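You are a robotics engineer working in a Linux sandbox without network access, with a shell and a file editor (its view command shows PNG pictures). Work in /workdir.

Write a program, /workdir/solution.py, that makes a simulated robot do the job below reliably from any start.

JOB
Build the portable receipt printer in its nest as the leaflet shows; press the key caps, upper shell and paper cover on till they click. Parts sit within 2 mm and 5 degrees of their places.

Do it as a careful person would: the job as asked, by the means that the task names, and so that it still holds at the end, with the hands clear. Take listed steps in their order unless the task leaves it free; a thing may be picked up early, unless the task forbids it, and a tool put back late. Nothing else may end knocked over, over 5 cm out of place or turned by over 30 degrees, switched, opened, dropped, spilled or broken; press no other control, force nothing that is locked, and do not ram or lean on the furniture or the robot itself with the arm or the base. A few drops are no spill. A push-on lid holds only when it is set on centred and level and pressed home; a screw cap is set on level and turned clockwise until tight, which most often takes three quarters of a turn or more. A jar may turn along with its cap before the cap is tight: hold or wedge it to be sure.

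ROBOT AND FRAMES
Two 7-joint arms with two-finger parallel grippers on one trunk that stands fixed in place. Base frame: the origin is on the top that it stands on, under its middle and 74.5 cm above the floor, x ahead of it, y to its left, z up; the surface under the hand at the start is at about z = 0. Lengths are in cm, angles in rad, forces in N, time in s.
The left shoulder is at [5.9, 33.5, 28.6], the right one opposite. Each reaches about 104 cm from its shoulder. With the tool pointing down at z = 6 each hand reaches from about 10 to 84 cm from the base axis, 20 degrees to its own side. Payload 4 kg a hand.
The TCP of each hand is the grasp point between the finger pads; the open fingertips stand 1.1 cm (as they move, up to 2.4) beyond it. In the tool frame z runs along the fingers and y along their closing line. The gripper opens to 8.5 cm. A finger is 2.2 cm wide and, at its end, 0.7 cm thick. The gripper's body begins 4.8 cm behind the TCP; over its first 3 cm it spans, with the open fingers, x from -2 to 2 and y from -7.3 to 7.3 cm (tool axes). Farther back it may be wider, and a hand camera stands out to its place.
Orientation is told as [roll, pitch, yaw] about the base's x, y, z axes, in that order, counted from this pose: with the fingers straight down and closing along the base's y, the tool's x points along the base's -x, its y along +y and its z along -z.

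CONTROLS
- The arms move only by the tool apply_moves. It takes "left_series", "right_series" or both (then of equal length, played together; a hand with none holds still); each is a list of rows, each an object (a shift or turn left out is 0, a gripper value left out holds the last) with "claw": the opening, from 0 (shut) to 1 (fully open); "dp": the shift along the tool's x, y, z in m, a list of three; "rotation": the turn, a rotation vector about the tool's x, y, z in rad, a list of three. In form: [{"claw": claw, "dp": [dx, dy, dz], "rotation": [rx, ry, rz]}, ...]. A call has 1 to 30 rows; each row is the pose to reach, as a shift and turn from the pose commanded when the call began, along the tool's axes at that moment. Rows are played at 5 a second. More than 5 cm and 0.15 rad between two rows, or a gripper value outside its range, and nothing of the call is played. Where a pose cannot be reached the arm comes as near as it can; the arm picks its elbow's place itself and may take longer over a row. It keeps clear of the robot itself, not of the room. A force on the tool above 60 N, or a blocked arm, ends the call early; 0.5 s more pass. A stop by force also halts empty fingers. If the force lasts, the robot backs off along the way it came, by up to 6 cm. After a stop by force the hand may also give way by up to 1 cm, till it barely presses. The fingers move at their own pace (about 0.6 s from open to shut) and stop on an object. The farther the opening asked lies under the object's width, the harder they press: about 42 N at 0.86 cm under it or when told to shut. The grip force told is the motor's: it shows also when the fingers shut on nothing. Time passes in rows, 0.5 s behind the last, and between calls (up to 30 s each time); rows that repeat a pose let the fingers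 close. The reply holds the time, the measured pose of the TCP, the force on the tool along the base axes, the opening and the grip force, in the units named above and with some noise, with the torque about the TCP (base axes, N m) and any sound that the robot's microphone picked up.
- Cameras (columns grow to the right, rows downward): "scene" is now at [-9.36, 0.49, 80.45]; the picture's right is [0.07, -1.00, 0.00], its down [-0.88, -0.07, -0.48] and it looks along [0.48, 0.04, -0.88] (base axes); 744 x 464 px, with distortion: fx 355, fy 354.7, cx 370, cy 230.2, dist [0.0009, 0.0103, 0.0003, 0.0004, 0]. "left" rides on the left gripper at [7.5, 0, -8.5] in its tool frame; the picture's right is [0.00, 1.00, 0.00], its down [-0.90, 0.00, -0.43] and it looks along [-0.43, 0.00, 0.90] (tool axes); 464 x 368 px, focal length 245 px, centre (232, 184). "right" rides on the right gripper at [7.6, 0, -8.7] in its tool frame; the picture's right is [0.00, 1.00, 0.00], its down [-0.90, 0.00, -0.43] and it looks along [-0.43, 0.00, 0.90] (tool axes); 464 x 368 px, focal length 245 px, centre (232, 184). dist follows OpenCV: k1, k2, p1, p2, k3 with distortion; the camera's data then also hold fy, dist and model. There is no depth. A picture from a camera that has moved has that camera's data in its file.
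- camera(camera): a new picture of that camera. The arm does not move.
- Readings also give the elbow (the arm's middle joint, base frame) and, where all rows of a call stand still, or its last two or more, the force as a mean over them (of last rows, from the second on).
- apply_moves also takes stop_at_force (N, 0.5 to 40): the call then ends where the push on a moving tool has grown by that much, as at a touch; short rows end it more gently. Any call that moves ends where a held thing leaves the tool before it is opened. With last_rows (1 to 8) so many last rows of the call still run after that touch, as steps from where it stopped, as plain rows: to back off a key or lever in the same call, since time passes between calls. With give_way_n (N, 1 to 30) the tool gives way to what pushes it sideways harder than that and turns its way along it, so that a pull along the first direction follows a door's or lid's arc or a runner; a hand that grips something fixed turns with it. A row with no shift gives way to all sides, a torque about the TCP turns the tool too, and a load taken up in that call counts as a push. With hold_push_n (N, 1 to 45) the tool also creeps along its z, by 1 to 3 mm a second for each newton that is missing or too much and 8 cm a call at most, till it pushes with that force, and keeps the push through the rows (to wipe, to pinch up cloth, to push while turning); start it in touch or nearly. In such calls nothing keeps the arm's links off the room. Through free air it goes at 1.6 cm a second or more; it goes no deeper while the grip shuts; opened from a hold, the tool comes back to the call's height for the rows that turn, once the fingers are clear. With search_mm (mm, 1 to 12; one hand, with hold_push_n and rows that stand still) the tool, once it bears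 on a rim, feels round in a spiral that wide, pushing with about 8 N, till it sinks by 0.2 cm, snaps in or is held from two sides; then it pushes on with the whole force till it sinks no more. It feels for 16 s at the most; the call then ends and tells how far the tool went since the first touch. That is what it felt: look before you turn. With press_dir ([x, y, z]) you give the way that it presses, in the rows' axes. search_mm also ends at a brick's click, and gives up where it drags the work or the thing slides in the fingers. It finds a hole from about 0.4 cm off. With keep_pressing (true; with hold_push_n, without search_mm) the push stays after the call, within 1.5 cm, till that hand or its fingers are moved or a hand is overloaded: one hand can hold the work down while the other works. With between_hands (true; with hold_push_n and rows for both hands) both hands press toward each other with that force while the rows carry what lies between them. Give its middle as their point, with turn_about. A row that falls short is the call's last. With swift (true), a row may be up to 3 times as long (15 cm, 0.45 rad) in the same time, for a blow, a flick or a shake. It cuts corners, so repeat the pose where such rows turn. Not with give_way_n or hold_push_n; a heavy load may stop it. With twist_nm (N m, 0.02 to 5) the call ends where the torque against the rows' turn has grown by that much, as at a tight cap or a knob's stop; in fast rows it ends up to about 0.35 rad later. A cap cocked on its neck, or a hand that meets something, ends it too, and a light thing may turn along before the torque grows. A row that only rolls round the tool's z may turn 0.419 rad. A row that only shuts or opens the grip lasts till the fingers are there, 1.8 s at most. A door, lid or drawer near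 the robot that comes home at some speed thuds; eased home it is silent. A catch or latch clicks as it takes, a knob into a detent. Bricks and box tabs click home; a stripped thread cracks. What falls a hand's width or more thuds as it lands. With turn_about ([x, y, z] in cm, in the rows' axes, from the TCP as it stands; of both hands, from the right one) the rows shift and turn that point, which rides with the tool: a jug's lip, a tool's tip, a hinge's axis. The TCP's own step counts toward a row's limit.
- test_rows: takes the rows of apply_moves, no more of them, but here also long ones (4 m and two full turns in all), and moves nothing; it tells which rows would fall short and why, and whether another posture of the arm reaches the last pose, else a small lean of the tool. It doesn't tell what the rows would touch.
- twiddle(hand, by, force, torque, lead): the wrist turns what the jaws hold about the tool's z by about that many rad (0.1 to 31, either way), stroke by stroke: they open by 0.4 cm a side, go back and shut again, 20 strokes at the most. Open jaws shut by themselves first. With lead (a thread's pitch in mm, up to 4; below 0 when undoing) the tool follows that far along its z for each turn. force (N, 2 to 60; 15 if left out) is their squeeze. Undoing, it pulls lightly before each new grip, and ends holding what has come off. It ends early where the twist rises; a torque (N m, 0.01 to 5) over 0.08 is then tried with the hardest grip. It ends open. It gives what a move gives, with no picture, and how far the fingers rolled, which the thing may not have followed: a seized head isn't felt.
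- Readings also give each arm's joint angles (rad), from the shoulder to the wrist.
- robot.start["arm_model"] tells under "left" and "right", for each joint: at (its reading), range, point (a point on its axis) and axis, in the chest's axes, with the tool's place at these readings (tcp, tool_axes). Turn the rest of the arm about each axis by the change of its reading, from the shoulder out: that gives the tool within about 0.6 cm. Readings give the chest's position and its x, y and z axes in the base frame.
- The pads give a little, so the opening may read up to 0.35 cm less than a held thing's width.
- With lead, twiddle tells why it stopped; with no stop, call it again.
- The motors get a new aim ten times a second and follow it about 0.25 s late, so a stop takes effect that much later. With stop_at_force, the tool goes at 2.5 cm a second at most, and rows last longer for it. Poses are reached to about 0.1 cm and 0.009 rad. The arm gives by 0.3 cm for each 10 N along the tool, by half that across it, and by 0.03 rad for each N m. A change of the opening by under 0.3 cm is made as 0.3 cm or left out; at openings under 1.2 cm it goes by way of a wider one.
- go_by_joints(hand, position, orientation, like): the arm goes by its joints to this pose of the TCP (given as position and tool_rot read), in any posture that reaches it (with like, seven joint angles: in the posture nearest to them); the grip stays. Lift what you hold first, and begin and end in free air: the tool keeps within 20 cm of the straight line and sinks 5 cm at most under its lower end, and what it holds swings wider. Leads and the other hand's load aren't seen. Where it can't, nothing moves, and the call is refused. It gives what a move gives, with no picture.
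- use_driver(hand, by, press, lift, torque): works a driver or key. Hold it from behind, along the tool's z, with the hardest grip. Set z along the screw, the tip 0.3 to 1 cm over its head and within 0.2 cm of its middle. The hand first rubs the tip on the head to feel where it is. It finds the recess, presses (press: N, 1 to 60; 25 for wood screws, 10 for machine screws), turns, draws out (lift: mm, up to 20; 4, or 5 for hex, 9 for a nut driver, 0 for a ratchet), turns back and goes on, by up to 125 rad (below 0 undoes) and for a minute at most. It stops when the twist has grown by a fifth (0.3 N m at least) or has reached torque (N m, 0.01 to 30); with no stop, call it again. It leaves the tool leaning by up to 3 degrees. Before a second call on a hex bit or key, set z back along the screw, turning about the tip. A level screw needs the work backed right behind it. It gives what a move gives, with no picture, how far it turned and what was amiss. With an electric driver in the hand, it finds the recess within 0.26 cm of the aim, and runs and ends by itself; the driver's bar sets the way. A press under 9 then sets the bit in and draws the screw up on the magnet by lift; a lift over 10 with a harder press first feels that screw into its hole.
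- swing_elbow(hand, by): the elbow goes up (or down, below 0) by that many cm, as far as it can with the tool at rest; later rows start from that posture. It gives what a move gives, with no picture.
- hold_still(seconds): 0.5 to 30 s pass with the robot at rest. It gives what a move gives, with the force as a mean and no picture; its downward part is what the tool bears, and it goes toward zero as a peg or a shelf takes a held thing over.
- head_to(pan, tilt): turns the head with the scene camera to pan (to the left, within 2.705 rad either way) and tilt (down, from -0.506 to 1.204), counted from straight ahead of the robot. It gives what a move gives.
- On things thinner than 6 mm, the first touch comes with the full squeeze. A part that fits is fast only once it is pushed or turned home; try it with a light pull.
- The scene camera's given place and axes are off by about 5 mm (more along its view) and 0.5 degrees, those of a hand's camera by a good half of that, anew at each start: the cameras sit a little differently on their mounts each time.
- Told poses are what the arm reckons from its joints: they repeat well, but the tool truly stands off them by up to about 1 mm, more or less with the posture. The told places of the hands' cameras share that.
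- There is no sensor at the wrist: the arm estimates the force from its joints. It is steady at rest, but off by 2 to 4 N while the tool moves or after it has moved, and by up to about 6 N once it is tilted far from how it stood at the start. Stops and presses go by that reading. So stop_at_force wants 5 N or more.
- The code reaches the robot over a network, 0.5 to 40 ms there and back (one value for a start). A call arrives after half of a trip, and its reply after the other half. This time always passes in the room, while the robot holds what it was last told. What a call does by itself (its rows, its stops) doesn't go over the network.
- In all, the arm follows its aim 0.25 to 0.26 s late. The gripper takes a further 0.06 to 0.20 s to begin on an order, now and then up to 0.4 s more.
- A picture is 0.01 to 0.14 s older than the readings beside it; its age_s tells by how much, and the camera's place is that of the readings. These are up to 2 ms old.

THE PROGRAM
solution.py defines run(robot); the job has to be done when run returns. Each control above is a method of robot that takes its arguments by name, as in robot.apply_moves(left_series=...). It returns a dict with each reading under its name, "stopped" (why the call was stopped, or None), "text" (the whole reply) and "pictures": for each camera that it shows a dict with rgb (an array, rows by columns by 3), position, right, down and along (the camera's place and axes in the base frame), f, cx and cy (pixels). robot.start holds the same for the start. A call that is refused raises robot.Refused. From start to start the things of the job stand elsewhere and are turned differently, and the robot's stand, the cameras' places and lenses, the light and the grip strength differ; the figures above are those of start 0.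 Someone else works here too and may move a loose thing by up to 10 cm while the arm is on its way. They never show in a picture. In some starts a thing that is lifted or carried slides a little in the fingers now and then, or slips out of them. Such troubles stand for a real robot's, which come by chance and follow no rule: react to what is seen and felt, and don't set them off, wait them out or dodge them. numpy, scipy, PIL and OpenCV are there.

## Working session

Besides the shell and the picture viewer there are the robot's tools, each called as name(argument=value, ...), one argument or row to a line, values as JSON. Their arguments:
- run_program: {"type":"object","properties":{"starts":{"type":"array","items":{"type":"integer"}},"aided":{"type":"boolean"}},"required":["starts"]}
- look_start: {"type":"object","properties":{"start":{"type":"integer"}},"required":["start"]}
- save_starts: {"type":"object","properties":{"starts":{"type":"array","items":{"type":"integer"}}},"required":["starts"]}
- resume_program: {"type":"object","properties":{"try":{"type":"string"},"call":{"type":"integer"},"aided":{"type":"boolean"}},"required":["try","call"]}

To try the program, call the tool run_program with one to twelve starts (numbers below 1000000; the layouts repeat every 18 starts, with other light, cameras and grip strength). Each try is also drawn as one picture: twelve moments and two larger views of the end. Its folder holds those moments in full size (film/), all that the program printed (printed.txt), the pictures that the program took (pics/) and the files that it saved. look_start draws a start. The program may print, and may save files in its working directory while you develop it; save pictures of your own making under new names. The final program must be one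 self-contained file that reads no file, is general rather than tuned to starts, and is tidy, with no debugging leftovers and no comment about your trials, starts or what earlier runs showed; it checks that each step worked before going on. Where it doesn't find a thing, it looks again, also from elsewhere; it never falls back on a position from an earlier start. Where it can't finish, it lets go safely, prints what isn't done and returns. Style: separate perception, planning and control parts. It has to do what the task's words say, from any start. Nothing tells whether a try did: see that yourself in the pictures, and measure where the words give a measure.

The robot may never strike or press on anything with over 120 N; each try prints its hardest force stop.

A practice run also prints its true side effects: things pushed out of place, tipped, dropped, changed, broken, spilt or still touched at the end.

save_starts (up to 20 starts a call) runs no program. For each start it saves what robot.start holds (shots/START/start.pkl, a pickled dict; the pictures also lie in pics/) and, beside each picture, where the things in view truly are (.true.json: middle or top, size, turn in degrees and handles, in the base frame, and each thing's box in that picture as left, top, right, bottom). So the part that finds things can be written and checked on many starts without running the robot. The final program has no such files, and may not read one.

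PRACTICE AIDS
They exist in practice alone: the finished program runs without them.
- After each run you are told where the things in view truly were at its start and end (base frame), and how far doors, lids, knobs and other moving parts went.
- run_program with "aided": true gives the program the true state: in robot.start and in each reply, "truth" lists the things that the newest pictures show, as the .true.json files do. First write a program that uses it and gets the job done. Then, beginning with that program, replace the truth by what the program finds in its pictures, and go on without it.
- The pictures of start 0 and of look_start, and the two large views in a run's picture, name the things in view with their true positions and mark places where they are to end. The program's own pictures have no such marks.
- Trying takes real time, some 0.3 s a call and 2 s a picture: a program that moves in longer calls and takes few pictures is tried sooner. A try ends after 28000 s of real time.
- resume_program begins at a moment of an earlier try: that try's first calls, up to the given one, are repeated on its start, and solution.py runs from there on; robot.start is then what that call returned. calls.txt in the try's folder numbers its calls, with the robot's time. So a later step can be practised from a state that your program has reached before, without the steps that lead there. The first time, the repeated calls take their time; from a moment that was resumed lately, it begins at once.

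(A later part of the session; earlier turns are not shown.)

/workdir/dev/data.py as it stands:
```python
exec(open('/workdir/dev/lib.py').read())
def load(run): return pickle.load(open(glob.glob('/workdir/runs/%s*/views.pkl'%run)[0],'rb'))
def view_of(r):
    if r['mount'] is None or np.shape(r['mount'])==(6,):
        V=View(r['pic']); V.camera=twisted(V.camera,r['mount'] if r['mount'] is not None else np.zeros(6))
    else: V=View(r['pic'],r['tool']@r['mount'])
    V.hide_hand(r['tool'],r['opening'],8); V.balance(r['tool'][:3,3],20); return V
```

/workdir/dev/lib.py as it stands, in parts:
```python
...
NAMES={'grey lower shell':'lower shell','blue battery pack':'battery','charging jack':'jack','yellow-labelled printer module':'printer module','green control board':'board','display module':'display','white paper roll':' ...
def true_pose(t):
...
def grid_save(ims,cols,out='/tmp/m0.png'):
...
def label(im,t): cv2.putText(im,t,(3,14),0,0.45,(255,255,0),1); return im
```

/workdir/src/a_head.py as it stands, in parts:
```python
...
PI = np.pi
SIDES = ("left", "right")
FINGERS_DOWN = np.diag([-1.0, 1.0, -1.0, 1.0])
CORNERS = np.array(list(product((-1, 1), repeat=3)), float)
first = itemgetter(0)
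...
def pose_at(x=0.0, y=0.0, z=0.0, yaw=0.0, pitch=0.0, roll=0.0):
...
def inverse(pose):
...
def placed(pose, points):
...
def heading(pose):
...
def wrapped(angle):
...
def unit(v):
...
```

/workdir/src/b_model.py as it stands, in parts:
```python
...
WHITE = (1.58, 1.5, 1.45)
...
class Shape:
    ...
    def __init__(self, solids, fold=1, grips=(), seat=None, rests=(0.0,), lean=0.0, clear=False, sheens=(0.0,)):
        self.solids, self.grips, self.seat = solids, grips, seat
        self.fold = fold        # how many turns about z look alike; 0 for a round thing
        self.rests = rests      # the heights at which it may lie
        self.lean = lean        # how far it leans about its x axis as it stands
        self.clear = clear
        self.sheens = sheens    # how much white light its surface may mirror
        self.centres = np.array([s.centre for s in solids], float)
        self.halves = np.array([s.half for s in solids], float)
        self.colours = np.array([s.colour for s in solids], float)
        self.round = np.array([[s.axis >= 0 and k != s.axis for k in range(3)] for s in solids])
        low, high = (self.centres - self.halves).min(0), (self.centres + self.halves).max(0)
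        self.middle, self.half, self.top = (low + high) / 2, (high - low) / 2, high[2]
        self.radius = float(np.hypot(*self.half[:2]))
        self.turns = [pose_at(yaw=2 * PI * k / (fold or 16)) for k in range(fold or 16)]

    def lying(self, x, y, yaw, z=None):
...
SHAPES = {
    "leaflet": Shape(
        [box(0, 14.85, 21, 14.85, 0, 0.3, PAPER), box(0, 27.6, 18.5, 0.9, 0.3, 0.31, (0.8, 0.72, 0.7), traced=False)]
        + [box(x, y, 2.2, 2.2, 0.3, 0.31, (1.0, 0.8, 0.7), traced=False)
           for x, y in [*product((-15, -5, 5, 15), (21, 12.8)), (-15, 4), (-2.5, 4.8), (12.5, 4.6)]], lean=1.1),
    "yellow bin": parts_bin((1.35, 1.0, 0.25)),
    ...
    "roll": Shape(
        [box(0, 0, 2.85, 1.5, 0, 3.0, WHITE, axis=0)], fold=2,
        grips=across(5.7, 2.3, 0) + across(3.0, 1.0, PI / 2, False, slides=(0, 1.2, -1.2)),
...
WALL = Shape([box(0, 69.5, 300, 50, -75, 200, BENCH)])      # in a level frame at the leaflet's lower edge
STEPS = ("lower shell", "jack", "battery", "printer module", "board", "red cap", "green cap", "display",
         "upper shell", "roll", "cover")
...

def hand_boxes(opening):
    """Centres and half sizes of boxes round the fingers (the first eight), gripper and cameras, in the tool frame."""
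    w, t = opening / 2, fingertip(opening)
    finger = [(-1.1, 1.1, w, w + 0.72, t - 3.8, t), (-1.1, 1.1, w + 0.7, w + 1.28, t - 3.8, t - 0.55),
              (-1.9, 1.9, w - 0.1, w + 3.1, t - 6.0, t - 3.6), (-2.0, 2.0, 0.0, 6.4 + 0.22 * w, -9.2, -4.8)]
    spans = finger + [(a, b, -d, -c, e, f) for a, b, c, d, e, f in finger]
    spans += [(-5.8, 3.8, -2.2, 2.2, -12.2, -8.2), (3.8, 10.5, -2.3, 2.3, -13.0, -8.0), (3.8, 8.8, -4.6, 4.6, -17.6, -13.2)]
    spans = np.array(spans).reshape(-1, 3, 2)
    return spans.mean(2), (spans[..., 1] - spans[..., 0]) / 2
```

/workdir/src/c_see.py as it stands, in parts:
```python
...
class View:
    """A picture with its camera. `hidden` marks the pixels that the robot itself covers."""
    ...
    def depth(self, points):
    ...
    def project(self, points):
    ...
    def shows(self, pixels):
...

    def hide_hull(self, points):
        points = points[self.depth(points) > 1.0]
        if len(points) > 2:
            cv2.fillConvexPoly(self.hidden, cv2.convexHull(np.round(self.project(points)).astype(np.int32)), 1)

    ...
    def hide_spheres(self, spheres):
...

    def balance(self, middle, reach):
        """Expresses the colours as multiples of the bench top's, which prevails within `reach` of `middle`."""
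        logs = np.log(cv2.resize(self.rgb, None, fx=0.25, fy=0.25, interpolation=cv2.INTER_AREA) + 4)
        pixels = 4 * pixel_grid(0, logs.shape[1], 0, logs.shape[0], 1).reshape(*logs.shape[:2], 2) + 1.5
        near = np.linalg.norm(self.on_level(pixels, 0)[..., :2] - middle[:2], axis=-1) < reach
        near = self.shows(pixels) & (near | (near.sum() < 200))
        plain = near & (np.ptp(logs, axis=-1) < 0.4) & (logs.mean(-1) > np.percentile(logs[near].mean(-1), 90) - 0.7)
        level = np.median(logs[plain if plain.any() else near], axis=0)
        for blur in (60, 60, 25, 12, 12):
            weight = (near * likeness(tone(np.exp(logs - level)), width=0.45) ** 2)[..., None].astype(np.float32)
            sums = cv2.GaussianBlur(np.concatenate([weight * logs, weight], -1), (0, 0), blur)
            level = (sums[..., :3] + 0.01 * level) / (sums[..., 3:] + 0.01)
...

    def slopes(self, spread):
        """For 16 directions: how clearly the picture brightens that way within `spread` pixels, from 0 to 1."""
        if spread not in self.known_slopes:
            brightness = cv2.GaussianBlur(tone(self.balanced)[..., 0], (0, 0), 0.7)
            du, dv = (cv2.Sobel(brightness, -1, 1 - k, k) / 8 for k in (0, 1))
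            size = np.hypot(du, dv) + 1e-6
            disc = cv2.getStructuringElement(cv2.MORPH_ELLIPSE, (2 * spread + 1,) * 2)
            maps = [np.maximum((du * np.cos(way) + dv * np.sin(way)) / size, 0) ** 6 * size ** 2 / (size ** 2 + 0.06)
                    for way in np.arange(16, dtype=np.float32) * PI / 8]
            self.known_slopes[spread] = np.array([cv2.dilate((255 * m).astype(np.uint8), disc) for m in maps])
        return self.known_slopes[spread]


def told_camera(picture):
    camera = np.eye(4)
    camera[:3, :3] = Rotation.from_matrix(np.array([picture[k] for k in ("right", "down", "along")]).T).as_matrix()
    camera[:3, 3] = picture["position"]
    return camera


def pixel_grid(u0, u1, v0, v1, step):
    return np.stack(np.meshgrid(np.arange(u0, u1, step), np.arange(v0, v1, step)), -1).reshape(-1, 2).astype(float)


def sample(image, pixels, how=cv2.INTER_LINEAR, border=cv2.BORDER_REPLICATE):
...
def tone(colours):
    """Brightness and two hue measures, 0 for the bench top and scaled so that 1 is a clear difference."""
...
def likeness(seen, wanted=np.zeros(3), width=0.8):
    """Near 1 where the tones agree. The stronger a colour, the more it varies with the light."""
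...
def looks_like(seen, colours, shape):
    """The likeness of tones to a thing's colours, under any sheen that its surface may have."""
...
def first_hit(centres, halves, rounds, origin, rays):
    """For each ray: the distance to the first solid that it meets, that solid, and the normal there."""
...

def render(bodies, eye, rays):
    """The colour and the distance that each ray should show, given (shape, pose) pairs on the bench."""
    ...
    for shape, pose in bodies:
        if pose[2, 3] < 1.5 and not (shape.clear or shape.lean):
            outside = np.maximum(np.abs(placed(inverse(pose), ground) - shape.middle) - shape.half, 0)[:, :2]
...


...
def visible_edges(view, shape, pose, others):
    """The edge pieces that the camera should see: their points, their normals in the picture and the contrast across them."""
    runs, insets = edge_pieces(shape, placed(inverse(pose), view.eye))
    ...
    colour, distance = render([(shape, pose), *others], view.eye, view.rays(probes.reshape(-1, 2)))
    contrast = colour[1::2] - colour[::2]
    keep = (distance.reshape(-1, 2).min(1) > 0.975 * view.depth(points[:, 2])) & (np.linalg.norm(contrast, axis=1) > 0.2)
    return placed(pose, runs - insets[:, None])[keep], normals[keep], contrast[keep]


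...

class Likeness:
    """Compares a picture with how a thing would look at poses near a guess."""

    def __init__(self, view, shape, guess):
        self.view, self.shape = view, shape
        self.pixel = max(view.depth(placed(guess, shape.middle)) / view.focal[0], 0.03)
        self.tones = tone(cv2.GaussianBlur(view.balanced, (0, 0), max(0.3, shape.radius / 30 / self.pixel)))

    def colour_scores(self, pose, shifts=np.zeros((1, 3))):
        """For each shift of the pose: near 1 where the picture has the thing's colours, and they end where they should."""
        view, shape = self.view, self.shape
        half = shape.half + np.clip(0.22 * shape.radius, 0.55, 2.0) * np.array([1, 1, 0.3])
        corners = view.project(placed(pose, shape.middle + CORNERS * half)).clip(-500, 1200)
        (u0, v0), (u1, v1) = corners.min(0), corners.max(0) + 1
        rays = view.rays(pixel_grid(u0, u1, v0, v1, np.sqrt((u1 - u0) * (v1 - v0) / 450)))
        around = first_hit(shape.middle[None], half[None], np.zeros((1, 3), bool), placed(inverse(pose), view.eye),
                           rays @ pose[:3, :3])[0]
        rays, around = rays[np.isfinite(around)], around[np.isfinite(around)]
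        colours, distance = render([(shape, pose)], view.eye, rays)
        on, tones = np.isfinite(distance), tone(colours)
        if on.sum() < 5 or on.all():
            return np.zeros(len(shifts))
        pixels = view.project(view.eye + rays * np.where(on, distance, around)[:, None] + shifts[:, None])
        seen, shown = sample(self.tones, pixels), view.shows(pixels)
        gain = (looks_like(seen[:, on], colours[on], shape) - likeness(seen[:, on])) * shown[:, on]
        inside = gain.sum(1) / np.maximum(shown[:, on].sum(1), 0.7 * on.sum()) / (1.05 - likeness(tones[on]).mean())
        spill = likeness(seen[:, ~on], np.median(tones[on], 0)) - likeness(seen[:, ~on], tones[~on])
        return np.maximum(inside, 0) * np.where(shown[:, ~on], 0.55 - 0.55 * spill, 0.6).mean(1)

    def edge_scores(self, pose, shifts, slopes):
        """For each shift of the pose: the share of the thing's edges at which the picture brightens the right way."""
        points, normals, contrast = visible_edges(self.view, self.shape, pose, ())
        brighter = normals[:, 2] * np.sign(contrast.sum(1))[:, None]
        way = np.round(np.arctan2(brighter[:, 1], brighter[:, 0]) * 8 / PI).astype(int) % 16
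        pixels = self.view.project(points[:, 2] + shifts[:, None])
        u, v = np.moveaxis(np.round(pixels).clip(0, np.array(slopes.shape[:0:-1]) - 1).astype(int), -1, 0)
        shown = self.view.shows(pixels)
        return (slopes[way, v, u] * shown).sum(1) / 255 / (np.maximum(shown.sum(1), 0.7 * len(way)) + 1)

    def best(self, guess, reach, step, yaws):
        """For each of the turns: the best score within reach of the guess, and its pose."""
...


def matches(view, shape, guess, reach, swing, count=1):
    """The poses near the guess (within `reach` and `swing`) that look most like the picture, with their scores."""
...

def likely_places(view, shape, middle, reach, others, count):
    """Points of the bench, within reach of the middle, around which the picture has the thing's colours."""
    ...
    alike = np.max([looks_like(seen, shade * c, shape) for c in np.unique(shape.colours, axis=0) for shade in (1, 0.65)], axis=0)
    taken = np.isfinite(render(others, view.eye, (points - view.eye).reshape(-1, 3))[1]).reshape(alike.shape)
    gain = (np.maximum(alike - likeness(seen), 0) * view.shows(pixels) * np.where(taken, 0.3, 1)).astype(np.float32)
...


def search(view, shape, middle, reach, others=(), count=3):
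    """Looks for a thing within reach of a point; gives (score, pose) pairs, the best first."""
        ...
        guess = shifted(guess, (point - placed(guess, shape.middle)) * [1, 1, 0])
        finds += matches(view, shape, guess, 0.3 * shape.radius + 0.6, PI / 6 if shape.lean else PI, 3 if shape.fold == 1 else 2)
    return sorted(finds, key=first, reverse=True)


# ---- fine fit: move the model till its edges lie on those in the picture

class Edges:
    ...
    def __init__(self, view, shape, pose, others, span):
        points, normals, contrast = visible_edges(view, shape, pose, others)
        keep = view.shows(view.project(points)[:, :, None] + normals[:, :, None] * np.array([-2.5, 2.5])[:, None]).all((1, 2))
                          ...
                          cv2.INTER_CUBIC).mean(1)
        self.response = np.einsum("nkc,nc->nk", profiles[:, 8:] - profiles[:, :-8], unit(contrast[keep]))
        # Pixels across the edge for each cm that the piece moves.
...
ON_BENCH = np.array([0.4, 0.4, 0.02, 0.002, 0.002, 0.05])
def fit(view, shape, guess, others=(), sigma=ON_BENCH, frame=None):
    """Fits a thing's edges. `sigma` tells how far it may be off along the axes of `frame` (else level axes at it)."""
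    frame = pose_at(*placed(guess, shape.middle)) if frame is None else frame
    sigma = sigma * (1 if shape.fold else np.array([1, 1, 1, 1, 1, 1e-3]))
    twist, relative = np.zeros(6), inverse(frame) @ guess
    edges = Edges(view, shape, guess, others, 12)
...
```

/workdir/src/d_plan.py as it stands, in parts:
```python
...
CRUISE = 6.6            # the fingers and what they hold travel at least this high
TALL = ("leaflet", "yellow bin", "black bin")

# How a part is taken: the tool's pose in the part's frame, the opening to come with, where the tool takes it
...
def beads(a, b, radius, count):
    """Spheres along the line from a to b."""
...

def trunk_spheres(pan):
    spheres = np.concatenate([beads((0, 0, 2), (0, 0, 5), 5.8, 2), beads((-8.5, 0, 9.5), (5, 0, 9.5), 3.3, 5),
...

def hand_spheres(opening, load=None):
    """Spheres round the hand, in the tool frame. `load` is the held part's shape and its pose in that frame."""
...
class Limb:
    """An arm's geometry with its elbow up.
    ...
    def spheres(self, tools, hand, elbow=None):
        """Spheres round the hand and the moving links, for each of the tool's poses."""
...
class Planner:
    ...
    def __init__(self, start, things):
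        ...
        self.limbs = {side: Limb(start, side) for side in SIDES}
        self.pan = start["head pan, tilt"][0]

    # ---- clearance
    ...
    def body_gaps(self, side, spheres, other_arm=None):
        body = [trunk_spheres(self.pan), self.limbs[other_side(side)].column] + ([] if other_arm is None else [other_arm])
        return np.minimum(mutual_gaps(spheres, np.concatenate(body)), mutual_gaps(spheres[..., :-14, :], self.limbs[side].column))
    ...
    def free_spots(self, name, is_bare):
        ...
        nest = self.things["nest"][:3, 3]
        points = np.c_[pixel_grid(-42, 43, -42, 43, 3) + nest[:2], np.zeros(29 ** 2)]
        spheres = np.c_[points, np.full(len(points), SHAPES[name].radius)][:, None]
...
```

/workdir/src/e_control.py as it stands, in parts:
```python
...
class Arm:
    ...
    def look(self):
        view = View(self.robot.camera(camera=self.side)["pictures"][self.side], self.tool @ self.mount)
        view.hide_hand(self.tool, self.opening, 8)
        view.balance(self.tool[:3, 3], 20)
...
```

```bash
cd /workdir && python3 - <<'E'
s=open('src/c_see.py').read()
def rep(a,b):
    global s
    assert a in s,a
    s=s.replace(a,b)
rep('''        finds += matches(view, shape, guess, 0.3 * shape.radius + 0.6, PI / 6 if shape.lean else PI, 3 if shape.fold == 1 else 2)
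    return sorted(finds, key=first, reverse=True)
''','''        finds += matches(view, shape, guess, 0.3 * shape.radius + 0.6, PI / 6 if shape.lean else PI, 3 if shape.fold == 1 else 2)
    return sorted([(score * (1 - 0.5 * covered(view, others, placed(pose, shape.middle))[0]), pose) for score, pose in finds],
                  key=first, reverse=True)
''')
rep("taken = np.isfinite(render(others, view.eye, (points - view.eye).reshape(-1, 3))[1]).reshape(alike.shape)","taken = covered(view, others, points).reshape(alike.shape)")
rep('''def likely_places(''','''def covered(view, others, points):
    """Whether the camera sees one of the other things in line with each point."""
    return np.isfinite(render(others, view.eye, (points - view.eye).reshape(-1, 3), shadows=False)[1])


def likely_places(''')
rep("def render(bodies, eye, rays):","def render(bodies, eye, rays, shadows=True):")
rep("        if pose[2, 3] < 1.5 and not","        if shadows and pose[2, 3] < 1.5 and not")
rep("    sigma = sigma * (1 if shape.fold else np.array([1, 1, 1, 1, 1, 1e-3]))\n","    sigma = sigma * [1, 1, 1, 1, 1, max(1, 3 / shape.radius) if shape.fold else 1e-3]\n")
s+='''

# ---- the whole bench, from the head camera

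SEARCH_ORDER = ("leaflet", "yellow bin", "black bin", "upper shell", "nest", "lower shell", "board", "battery", "roll",
                "printer module", "cradle", "cover", "red cap", "green cap", "display", "jack")
WORK_RADIUS = 52.0


def sightings(view, name, things):
    """The places where the head camera's picture may show a thing, the likeliest first, as (score, pose) pairs."""
    shape = SHAPES[name]
    middle, reach = (things["nest"][:3, 3], WORK_RADIUS) if "nest" in things else (np.array([25.0, 0, 0]), 85.0)
    others = [(SHAPES[n], pose) for n, pose in things.items() if n not in (name, "board rest")]
    finds = []
    for score, pose in search(view, shape, middle, reach, others, 2 if shape.lean else 5):
        if score > 0.12 and all(np.linalg.norm(pose[:3, 3] - other[:3, 3]) > shape.radius for _, other in finds):
            finds.append((score, pose))
    if finds and shape.radius > 5:
        finds[0] = finds[0][0], fit(view, shape, finds[0][1], others, 2 * ON_BENCH).pose
    return finds
'''
open('src/c_see.py','w').write(s)
s=open('src/b_model.py').read()
rep("0, 3.0, WHITE, axis=0)], fold=2,","0, 3.0, WHITE, axis=0)], fold=2, rests=(0.0, 0.8),")
open('src/b_model.py','w').write(s)
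E
cat > dev/test_far.py <<'E'
exec(open('/workdir/dev/lib.py').read())
def scene(k):
    s=pickle.load(open('shots/%d/start.pkl'%k,'rb')); T=json.load(open('shots/%d/pics/000_scene.true.json'%k)); T=T['things'] if isinstance(T,dict) else T
    th={NAMES[t['name']]:true_pose(t) for t in T}
    V=View(s['pictures']['scene'])
    for side in SIDES:
        limb=Limb(s,side); r,p,y=s[side+'_tool_rot']; tool=pose_at(*s[side+'_position'],y,p,r)@FINGERS_DOWN
        V.hide_spheres(np.concatenate([limb.spheres(tool,hand_spheres(8.5),np.array(s[side+'_elbow'])),limb.column]))
    V.hide_spheres(trunk_spheres(s['head pan, tilt'][0])); V.balance(np.array([25.,0,0]),45)
    return V,th
if __name__=='__main__' and len(sys.argv)>1:
  out=[]
  for k in map(int,sys.argv[1:]):
    V,th=scene(k); things={}; t0=time.time()
    for n in SEARCH_ORDER:
        f=sightings(V,n,things); sh=SHAPES[n]
        if f and (n in STEPS or f[0][0]>0.25):
            things[n]=f[0][1]
            if n in TALL: V.hide_hull(placed(things[n],sh.middle+CORNERS*sh.half))
        out.append((k,n,th.get(n),f))
    print(k,'%.0fs'%(time.time()-t0),end='; ',flush=True)
  pickle.dump(out,open('/tmp/far%d.pkl'%(int(sys.argv[1])%2),'wb'))
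E
cat > dev/test_far.sh <<'E'
cd /workdir; export OMP_NUM_THREADS=1 OPENBLAS_NUM_THREADS=1
python3 dev/test_far.py ${A:-0 2 4 6 8 10 12 14 16 36 38 40 42 44 46 48 50 52 61} & python3 dev/test_far.py ${B:-1 3 5 7 9 11 13 15 17 37 39 41 43 45 47 49 51 53 59}; wait; echo
python3 - <<'F'
exec(open('/workdir/dev/lib.py').read())
o=pickle.load(open('/tmp/far0.pkl','rb'))+pickle.load(open('/tmp/far1.pkl','rb'))
for n in SEARCH_ORDER:
    sh=SHAPES[n]; good=[]; bad=[]; second=[]; A=[]; D=[]
    for k,m,t,f in o:
        if m!=n: continue
        if t is None:
            if n=='nest': good.append(f[0][0]); second+=[x[0] for x in f[1:2]]; D.append(0); A.append(0)
            elif f and f[0][0]>0.2: bad.append('%d:absent(%.2f)'%(k,f[0][0]))
            continue
        d=[np.linalg.norm((placed(p,sh.middle)-placed(t,sh.middle))[:2]) for _,p in f]; hit=[j for j,x in enumerate(d) if x<2.5]
        if hit and hit[0]==0:
            good.append(f[0][0]); second+=[x[0] for x in f[1:2]]; D.append(d[0]); a=abs(np.degrees(wrapped((heading(f[0][1])-heading(t))*sh.fold)/max(1,sh.fold))); A.append(a)
        else: bad.append('%d:%s(%s)'%(k,hit[0] if hit else '-',' '.join('%.2f'%x[0] for x in f[:1+(hit[0] if hit else 0)])))
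    print('%-14s ok %d sc %.2f/%.2f 2nd max %.2f d %.1f/%.1f ang>15: %d'%(n,len(good),min(good),np.median(good),max(second,default=0),np.median(D),max(D),sum(a>15 for a in A)),*bad)
print([(k,np.round(f[0][1][:2,3],1).tolist(),round(np.degrees(heading(f[0][1])))) for k,m,t,f in sorted(o,key=first) if m=='nest' and k<18])
F
E
time bash dev/test_far.sh
```

```text
0 29s; 1 33s; 2 29s; 3 33s; 4 29s; 5 28s; 6 33s; 7 27s; 8 28s; 9 28s; 10 32s; 11 33s; 13 28s; 12 32s; 15 28s; 14 27s; 17 32s; 16 32s; 37 32s; 36 32s; 39 33s; 38 33s; 41 27s; 40 32s; 43 28s; 42 33s; 45 32s; 44 29s; 47 29s; 46 33s; 49 28s; 48 28s; 51 28s; 50 31s; 53 41s; 
Still running in the background as job /tmp/bash_jobs.1000/1b98a2b770a7 (pid 3372).
```

```bash
tail -n +2 /tmp/bash_jobs.1000/1b98a2b770a7/stdout; cat /tmp/bash_jobs.1000/1b98a2b770a7/stderr
```

```text
leaflet        ok 34 sc 0.28/0.47 2nd max 0.27 d 0.9/1.6 ang>15: 0 5:absent(0.43) 41:absent(0.43) 47:-(0.13) 59:absent(0.41)
yellow bin     ok 12 sc 0.18/0.34 2nd max 0.00 d 1.1/2.4 ang>15: 1 0:absent(0.41) 2:absent(0.38) 4:absent(0.29) 6:absent(0.37) 10:absent(0.34) 36:absent(0.37) 38:absent(0.37) 40:absent(0.35) 42:absent(0.27) 44:absent(0.34) 46:absent(0.37) 52:absent(0.34) 61:absent(0.32) 9:-() 11:absent(0.31) 13:absent(0.37) 17:absent(0.40) 37:absent(0.34) 39:absent(0.33) 43:absent(0.31) 45:-() 47:-() 53:absent(0.38)
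black bin      ok 10 sc 0.39/0.47 2nd max 0.00 d 1.2/2.3 ang>15: 0 0:-(0.44) 8:absent(0.45) 10:absent(0.48) 12:absent(0.52) 14:absent(0.53) 16:absent(0.54) 36:absent(0.49) 44:absent(0.42) 46:absent(0.47) 48:absent(0.47) 50:absent(0.48) 5:absent(0.41) 9:absent(0.39) 11:absent(0.36) 13:absent(0.48) 15:absent(0.50) 17:absent(0.50) 39:-() 41:absent(0.47) 45:absent(0.42) 47:absent(0.43) 49:absent(0.50) 51:absent(0.51) 53:absent(0.48) 59:absent(0.36)
upper shell    ok 36 sc 0.37/0.44 2nd max 0.00 d 0.9/1.5 ang>15: 0 61:-() 7:-()
nest           ok 38 sc 0.14/0.24 2nd max 0.13 d 0.0/0.0 ang>15: 0
lower shell    ok 38 sc 0.38/0.48 2nd max 0.26 d 0.8/1.3 ang>15: 0
board          ok 23 sc 0.25/0.31 2nd max 0.15 d 0.9/1.4 ang>15: 0 0:-() 10:-() 12:-() 36:-() 40:-() 42:-() 50:-() 5:-() 11:-() 17:-() 37:-() 41:-() 47:-() 53:-() 59:-()
battery        ok 37 sc 0.13/0.36 2nd max 0.20 d 0.9/1.7 ang>15: 0 9:-(0.12)
roll           ok 36 sc 0.23/0.53 2nd max 0.32 d 0.9/1.5 ang>15: 0 61:-() 7:-()
printer module ok 35 sc 0.27/0.38 2nd max 0.19 d 0.9/1.4 ang>15: 0 5:-(0.16) 41:-(0.17) 59:-(0.20)
cradle         ok 32 sc 0.26/0.38 2nd max 0.19 d 0.8/1.5 ang>15: 0
cover          ok 33 sc 0.41/0.58 2nd max 0.28 d 0.8/1.5 ang>15: 0 8:-(0.17) 44:-(0.18) 5:-(0.24) 41:-(0.21) 59:-(0.27)
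red cap        ok 37 sc 0.18/0.30 2nd max 0.14 d 0.9/1.5 ang>15: 0 47:1(0.30 0.23)
green cap      ok 32 sc 0.16/0.30 2nd max 0.30 d 0.8/1.6 ang>15: 0 8:-() 12:-(0.19) 44:-() 3:-() 37:1(0.18 0.18) 39:-()
display        ok 33 sc 0.19/0.33 2nd max 0.26 d 0.7/1.8 ang>15: 1 61:-(0.16) 9:1(0.24 0.24) 37:-(0.17) 43:-(0.13) 47:-(0.16)
jack           ok 20 sc 0.13/0.25 2nd max 0.27 d 0.8/1.3 ang>15: 3 0:-() 6:1(0.18 0.16) 12:1(0.28 0.21) 36:-() 38:-(0.19) 42:-() 50:1(0.27 0.19) 61:1(0.26 0.22) 1:-(0.28) 3:1(0.28 0.17) 5:-(0.14) 11:1(0.29 0.25) 37:-(0.25) 41:-(0.16) 43:1(0.25 0.18) 45:-(0.22) 53:1(0.28 0.24) 59:-(0.15)
[(0, [30.9, 2.0], -90), (1, [31.5, 12.0], -90), (2, [31.5, 1.5], -90), (3, [26.3, -3.7], -90), (4, [31.9, 1.4], -90), (5, [13.5, 23.7], 90), (6, [32.5, 1.2], -90), (7, [23.1, 6.8], -135), (8, [20.7, 1.1], -90), (9, [31.0, 10.2], -90), (10, [32.1, 0.9], -91), (11, [31.6, 10.2], -90), (12, [31.9, 1.2], -90), (13, [32.9, 0.8], -90), (14, [31.1, 1.6], -91), (15, [31.4, 1.6], -90), (16, [32.8, -8.3], -90), (17, [31.8, 5.7], -89)]

real	10m29.080s
user	20m2.091s
sys	0m15.086s
```

```bash
cd /workdir && cat > /tmp/d.py <<'E'
import sys; a=sys.argv[1:]; sys.argv=['x']
exec(open('/workdir/dev/test_far.py').read())
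ims=[]
for k in map(int,a):
    V,th=scene(k); im=(V.balanced*130).clip(0,255); im[V.hidden>0]*=(0.7,0.7,1.3); ims.append(label(cv2.resize(im.clip(0,255).astype(np.uint8)[20:420,60:690],None,fx=1,fy=1),str(k)))
grid_save(ims,3)
E
python3 /tmp/d.py 0 7 8 5 47 3
```

```text
(no output)
```

View /tmp/m0.png

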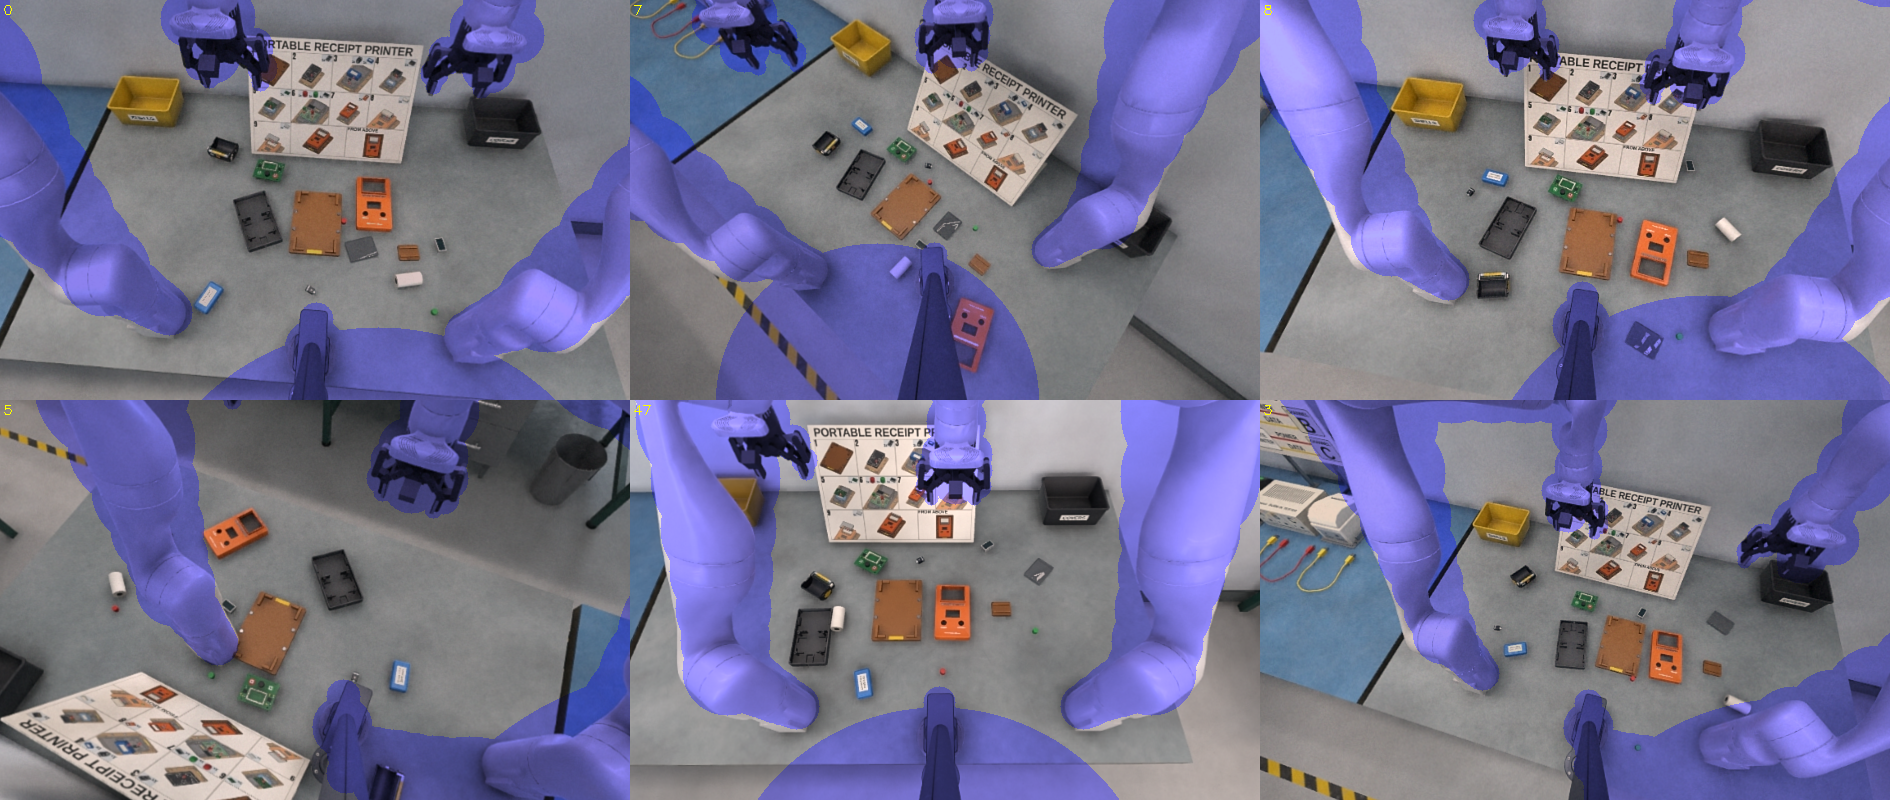

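```bash
cd /workdir && python3 - <<'E'
s=open('src/c_see.py').read()
def rep(a,b):
    global s
    assert a in s,a
    s=s.replace(a,b)
a=s.index("    def hide_hull("); b=s.index("    def balance(")
s=s[:a]+'''    def paint_hull(self, mask, points):
        points = points[self.depth(points) > 1.0]
        if len(points) > 2:
            cv2.fillConvexPoly(mask, cv2.convexHull(np.round(self.project(points)).astype(np.int32)), 1)

    def outlines(self, bodies):
        """A mask of the pixels that the (shape, pose) pairs cover."""
        mask = np.zeros_like(self.hidden)
        for shape, pose in bodies:
            self.paint_hull(mask, placed(pose, shape.corners))
        return mask

    def hide_fingers(self, tool, opening):
        for centre, half in zip(*hand_boxes(opening, whole=False)):
            self.paint_hull(self.hidden, placed(tool, centre + CORNERS * (half + 0.04)))

    def hide_spheres(self, spheres):
        around = unit(np.array(list(product((-1, 0, 1), repeat=3)), float))
        for sphere in spheres:
            self.paint_hull(self.hidden, sphere[:3] + sphere[3] * around)

'''+s[b:]
a=s.index("    def slopes("); b=s.index("def told_camera")
s=s[:a]+'''    def slopes(self, spread):
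        """For each tone and 16 directions: how clearly it rises that way within `spread` pixels, from 0 to 255."""
        if spread not in self.known_slopes:
            tones = cv2.GaussianBlur(tone(self.balanced), (0, 0), 0.7)
            du, dv = (cv2.Sobel(tones, -1, 1 - k, k) / 8 for k in (0, 1))
            size = np.hypot(du, dv) + 1e-6
            disc = cv2.getStructuringElement(cv2.MORPH_ELLIPSE, (2 * spread + 1,) * 2)
            clear = 255 * size ** 2 / (size ** 2 + 0.06)
            maps = (clear * cv2.pow(np.maximum((du * np.cos(way) + dv * np.sin(way)) / size, 0), 6)
                    for way in np.arange(16, dtype=np.float32) * PI / 8)
            self.known_slopes[spread] = np.array([cv2.dilate(m.astype(np.uint8), disc) for m in maps])
        return self.known_slopes[spread]


'''+s[b:]
rep("def render(bodies, eye, rays, shadows=True):","def render(bodies, eye, rays):")
rep("if shadows and pose[2, 3] < 1.5","if pose[2, 3] < 1.5")
rep('''their normals in the picture and the contrast across them."""''','''their normals in the picture, the colours on both sides."""''')
rep('''    contrast = colour[1::2] - colour[::2]
    keep = (distance.reshape(-1, 2).min(1) > 0.975 * view.depth(points[:, 2])) & (np.linalg.norm(contrast, axis=1) > 0.2)
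    return placed(pose, runs - insets[:, None])[keep], normals[keep], contrast[keep]''','''    keep = np.linalg.norm(colour[1::2] - colour[::2], axis=1) > 0.2
    keep &= distance.reshape(-1, 2).min(1) > 0.975 * view.depth(points[:, 2])
    return placed(pose, runs - insets[:, None])[keep], normals[keep], colour.reshape(-1, 2, 3)[keep]''')
rep("        points, normals, contrast = visible_edges(view, shape, pose, others)","        points, normals, colours = visible_edges(view, shape, pose, others)")
rep("unit(contrast[keep]))","unit(colours[keep, 1] - colours[keep, 0]))")
a=s.index("class Likeness:"); b=s.index("    def best(self")
s=s[:a]+'''class Likeness:
    """Compares a picture with how a thing would look at poses near a guess."""

    def __init__(self, view, shape, guess):
        self.view, self.shape = view, shape
        self.pixel = max(view.depth(placed(guess, shape.middle)) / view.focal[0], 0.03)
        self.blur = max(0.3, shape.radius / 30 / self.pixel)
        self.tones = tone(cv2.GaussianBlur(view.balanced, (0, 0), self.blur))

    def colour_scores(self, pose, shifts=np.zeros((1, 3))):
        """For each shift of the pose: near 1 where the picture has the thing's colours, and they end where they should."""
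        view, shape = self.view, self.shape
        half = shape.half + np.clip(0.22 * shape.radius, 0.55, 2.0) * np.array([1, 1, 0.3])
        corners = view.project(placed(pose, shape.middle + CORNERS * half)).clip(-500, 1200)
        low, high = corners.min(0), corners.max(0) + 1
        step = np.sqrt(np.prod(high - low) / 450)
        grid = pixel_grid(low, high, step)
        rays = view.rays(grid.reshape(-1, 2))
        around = first_hit(shape.middle[None], half[None], np.zeros((1, 3), bool), placed(inverse(pose), view.eye),
                           rays @ pose[:3, :3])[0]
        colours, distance = render([(shape, pose)], view.eye, rays)
        colours = cv2.GaussianBlur(colours.reshape(*grid.shape[:2], 3), (0, 0), np.hypot(self.blur, 0.7) / step).reshape(-1, 3)
        near = np.isfinite(around)
        colours, on = colours[near], np.isfinite(distance)[near]
        if on.sum() < 5 or on.all():
            return np.zeros(len(shifts))
        pixels = view.project(view.eye + rays[near] * np.where(on, distance[near], around[near])[:, None] + shifts[:, None])
        seen, shown, tones = sample(self.tones, pixels), view.shows(pixels), tone(colours)
        gain = (looks_like(seen[:, on], colours[on], shape) - likeness(seen[:, on])) * shown[:, on]
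        inside = gain.sum(1) / np.maximum(shown[:, on].sum(1), 0.7 * on.sum()) / (1.05 - likeness(tones[on]).mean())
        spill = likeness(seen[:, ~on], np.median(tones[on], 0)) - likeness(seen[:, ~on], tones[~on])
        return np.maximum(inside, 0) * np.where(shown[:, ~on], 0.55 - 0.55 * spill, 0.6).mean(1)

    def edge_scores(self, pose, shifts, slopes):
        """For each shift of the pose: the share of the thing's edges at which the picture changes the right way."""
        points, normals, colours = visible_edges(self.view, self.shape, pose, ())
        rise = tone(colours[:, 1]) - tone(colours[:, 0])
        channel = np.abs(rise * [1, 0.8, 0.8]).argmax(1)
        uphill = normals[:, 2] * np.sign(np.take_along_axis(rise, channel[:, None], 1))
        way = np.round(np.arctan2(uphill[:, 1], uphill[:, 0]) * 8 / PI).astype(int) % 16
        pixels = self.view.project(points[:, 2] + shifts[:, None])
        u, v = np.moveaxis(np.round(pixels).clip(0, np.array(slopes.shape[2:0:-1]) - 1).astype(int), -1, 0)
        shown = self.view.shows(pixels)
        return (slopes[way, v, u, channel] * shown).sum(1) / 255 / (np.maximum(shown.sum(1), 0.7 * len(way)) + 1)

'''+s[b:]
rep('''def pixel_grid(u0, u1, v0, v1, step):
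    return np.stack(np.meshgrid(np.arange(u0, u1, step), np.arange(v0, v1, step)), -1).reshape(-1, 2).astype(float)''','''def pixel_grid(low, high, step):
    return np.stack(np.meshgrid(np.arange(low[0], high[0], step), np.arange(low[1], high[1], step)), -1).astype(float)''')
rep("4 * pixel_grid(0, logs.shape[1], 0, logs.shape[0], 1).reshape(*logs.shape[:2], 2) + 1.5","4 * pixel_grid((0, 0), logs.shape[1::-1], 1) + 1.5")
a=s.index("def covered("); b=s.index("# ---- fine fit")
s=s[:a]+'''def main_colours(shape):
    """The colours that make up most of the thing as seen from above, and their mean."""
    targets = pixel_grid(-shape.half, shape.half, shape.radius / 15).reshape(-1, 2)
    colours, distance = render([(shape, shape.lying(0, 0, 0))], np.array([0, 0, 100.0]), np.c_[targets / 100, -np.ones(len(targets))])
    colours = colours[np.isfinite(distance)]
    kinds, counts = np.unique(colours.round(1), axis=0, return_counts=True)
    return [colours.mean(0), *kinds[counts > 0.15 * len(colours)]]


def likely_places(view, shape, middle, reach, taken, count):
    """Points of the bench, within reach of the middle, around which the picture has the thing's colours."""
    scale, span = max(0.22, shape.radius / 10), reach + 2 * shape.radius
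    flat = pixel_grid(middle - span, middle + span, scale)
    points = np.dstack([flat, np.full(flat.shape[:2], shape.rests[0] + shape.middle[2])])
    pixels = view.project(points)
    seen = sample(tone(view.balanced), pixels)
    alike = np.max([looks_like(seen, colour, shape) for colour in main_colours(shape)], axis=0)
    gain = (np.maximum(alike - likeness(seen), 0) * view.shows(pixels) * (1 - 0.7 * sample(taken, pixels))).astype(np.float32)
    blur = 0.42 * shape.radius / scale
    blobs = cv2.GaussianBlur(gain, (0, 0), blur) - cv2.GaussianBlur(gain, (0, 0), 2.2 * blur)
    # A blob curves both ways; the ridge that a long edge makes does not.
    uu, vv, uv = (cv2.Sobel(blobs, -1, *orders, ksize=5) for orders in ((2, 0), (0, 2), (1, 1)))
    blobs *= np.clip(6 * (uu * vv - uv ** 2) / ((uu + vv) ** 2 + 1e-9), 0, 1) * (np.linalg.norm(flat - middle[:2], axis=-1) < reach)
    peaks = (blobs == cv2.dilate(blobs, np.ones((9, 9), np.uint8))) & (blobs > 0.015)
    return points[peaks][np.argsort(-blobs[peaks])][:count]


def search(view, shape, middle, reach, others=(), count=3):
    """Looks for a thing within reach of a point; gives (score, pose) pairs, the best first."""
    taken, finds = view.outlines(others), []
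    for point in likely_places(view, shape, middle, reach, taken, count):
        doubt = 0.5 * sample(taken, view.project(point[None]))[0]
        found = matches(view, shape, shape.lying(*point[:2], 0), 0.3 * shape.radius + 0.6, PI, 3 if shape.fold == 1 else 2)
        finds += [(score * (1 - doubt), pose) for score, pose in found]
        if shape.radius > 3 and max(finds, key=first)[0] > 0.45:
            break
    return sorted(finds, key=first, reverse=True)


'''+s[b:]
a=s.index('SEARCH_ORDER = ')
s=s[:a]+'''SEARCH_ORDER = ("nest", "leaflet", "yellow bin", "black bin", "upper shell", "lower shell", "board", "battery", "roll",
                "printer module", "cradle", "cover", "red cap", "green cap", "display", "jack")


def sightings(view, name, things):
    """The places where the head camera's picture may show a thing, the likeliest first, as (score, pose) pairs."""
    shape = SHAPES[name]
    others = [(SHAPES[n], pose) for n, pose in things.items() if n not in (name, "board rest")]
    if name == "nest":
        rough = search(view, shape, np.zeros(3), 80, others, 4)
    elif name == "leaflet":
        behind = things["nest"] @ pose_at(0, 20.4)
        rough = matches(view, shape, shape.lying(*behind[:2, 3], heading(behind)), 16, 0.1)
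    else:
        rough = search(view, shape, things["nest"][:3, 3], 70 if name in TALL else 52, others, 3 if shape.radius > 3 else 8)
    finds = []
    for score, pose in rough:
        if score > 0.12 and all(np.linalg.norm(pose[:3, 3] - other[:3, 3]) > shape.radius for _, other in finds):
            finds.append((score, pose))
    if finds and shape.radius > 5:
        finds[0] = finds[0][0], fit(view, shape, finds[0][1], others, 2 * ON_BENCH).pose
    return finds
'''
open('src/c_see.py','w').write(s)
s=open('src/b_model.py').read()
rep("        self.radius = float(","        self.corners = self.middle + CORNERS * self.half\n        self.radius = float(")
rep('''def hand_boxes(opening):
    """Centres and half sizes of boxes round the fingers (the first eight), gripper and cameras, in the tool frame."""''','''def hand_boxes(opening, whole=True):
    """Centres and half sizes of boxes round the fingers and, for the whole hand, its body and cameras; in the tool frame."""''')
rep("""    spans += [(-5.8, 3.8, -2.2, 2.2, -12.2, -8.2), (3.8, 10.5, -2.3, 2.3, -13.0, -8.0), (3.8, 8.8, -4.6, 4.6, -17.6, -13.2)]""",
"""    if whole:
        spans += [(-5.8, 3.8, -2.2, 2.2, -12.2, -8.2), (3.8, 10.5, -2.3, 2.3, -13.0, -8.0), (3.8, 8.8, -4.6, 4.6, -17.6, -13.2)]""")
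rep('STEPS = (','TALL = ("leaflet", "yellow bin", "black bin")\nSTEPS = (')
open('src/b_model.py','w').write(s)
s=open('src/d_plan.py').read()
rep('TALL = ("leaflet", "yellow bin", "black bin")\n','')
a=s.index("def trunk_spheres"); b=s.index("def hand_spheres")
s=s[:a]+'''TRUNK = np.concatenate([beads((0, 0, 2), (0, 0, 5), 5.8, 2), beads((-8.5, 0, 9.5), (5, 0, 9.5), 3.3, 5),
                        beads((-1, 0, 10), (-6.5, 0, 36), 2.8, 9), beads((-6.5, 0, 36), (-12, 0, 72), 3.0, 9)])


'''+s[b:]
s=s.replace("trunk_spheres(self.pan)","TRUNK").replace('''        self.pan = start["head pan, tilt"][0]\n''','')
rep("pixel_grid(-42, 43, -42, 43, 3) + nest[:2]","pixel_grid((-42, -42), (43, 43), 3).reshape(-1, 2) + nest[:2]")
open('src/d_plan.py','w').write(s)
E
sed -i "s/V.hide_hand(\([^,]*\),\([^,]*\),8)/V.hide_fingers(\1,\2)/" dev/data.py dev/flat.py; sed -i 's/view.hide_hand(self.tool, self.opening, 8)/view.hide_fingers(self.tool, self.opening)/' src/e_control.py
sed -i "s/trunk_spheres(s\['head pan, tilt'\]\[0\])/TRUNK[:-3]/; s/V.hide_hull(placed(things\[n\],sh.middle+CORNERS\*sh.half))/V.hidden|=V.outlines([(sh,things[n])])/; s/if f and (n in STEPS or f\[0\]\[0\]>0.25)/if f and (n in STEPS+('nest','leaflet') or f[0][0]>0.25)/" dev/test_far.py
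sed -i "s/elif f and f\[0\]\[0\]>0.2: bad/elif f and f[0][0]>0.2 and 'bin' not in n: bad/" dev/test_far.sh
python3 /tmp/d.py 0 7 8 5 47 3; time A="0 8 12 36 38 42 50 61" B="1 3 5 7 9 11 37 47" bash dev/test_far.sh
```

```text
0 27s; 1 32s; 8 22s; 3 20s; 12 16s; 36 19s; 5 33s; 38 30s; 7 32s; 42 32s; 9 36s; 50 35s; 11 36s; 37 18s; 61 33s; 47 21s; 
nest           ok 16 sc 0.46/0.55 2nd max 0.00 d 0.0/0.0 ang>15: 0
leaflet        ok 15 sc 0.30/0.47 2nd max 0.00 d 1.0/1.1 ang>15: 0 5:absent(0.43)
yellow bin     ok 6 sc 0.37/0.42 2nd max 0.12 d 1.2/1.5 ang>15: 0 9:-() 47:-(0.12)
black bin      ok 5 sc 0.43/0.44 2nd max 0.00 d 1.0/2.2 ang>15: 0 0:-(0.45)
upper shell    ok 16 sc 0.25/0.54 2nd max 0.00 d 0.9/1.5 ang>15: 0
lower shell    ok 16 sc 0.39/0.48 2nd max 0.00 d 0.8/1.3 ang>15: 0
board          ok 16 sc 0.28/0.33 2nd max 0.00 d 0.9/1.4 ang>15: 0
battery        ok 15 sc 0.47/0.65 2nd max 0.00 d 0.7/1.7 ang>15: 0 9:-()
roll           ok 16 sc 0.21/0.52 2nd max 0.00 d 0.8/1.5 ang>15: 0
printer module ok 15 sc 0.28/0.32 2nd max 0.00 d 1.0/1.6 ang>15: 0 5:-(0.12)
cradle         ok 13 sc 0.46/0.55 2nd max 0.00 d 0.9/1.4 ang>15: 0 61:absent(0.68) 7:absent(0.64)
cover          ok 15 sc 0.46/0.60 2nd max 0.00 d 0.7/1.5 ang>15: 0 5:-(0.13)
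red cap        ok 16 sc 0.38/0.54 2nd max 0.13 d 0.7/1.5 ang>15: 0
green cap      ok 16 sc 0.43/0.58 2nd max 0.17 d 0.7/1.5 ang>15: 0
display        ok 15 sc 0.25/0.37 2nd max 0.27 d 0.6/1.7 ang>15: 0 8:2(0.17 0.16 0.14)
jack           ok 12 sc 0.20/0.29 2nd max 0.19 d 0.8/1.0 ang>15: 5 0:-(0.12) 12:-(0.17) 36:-(0.15) 9:-(0.16)
[(0, [30.9, 2.0], -90), (1, [31.5, 12.0], -90), (3, [26.3, -3.7], -89), (5, [13.5, 23.7], 90), (7, [23.1, 6.8], -135), (8, [20.7, 1.1], -90), (9, [31.0, 10.2], -90), (11, [31.6, 10.2], -90), (12, [31.9, 1.2], -90)]
real	3m51.693s
user	7m15.502s
sys	0m2.753s
```

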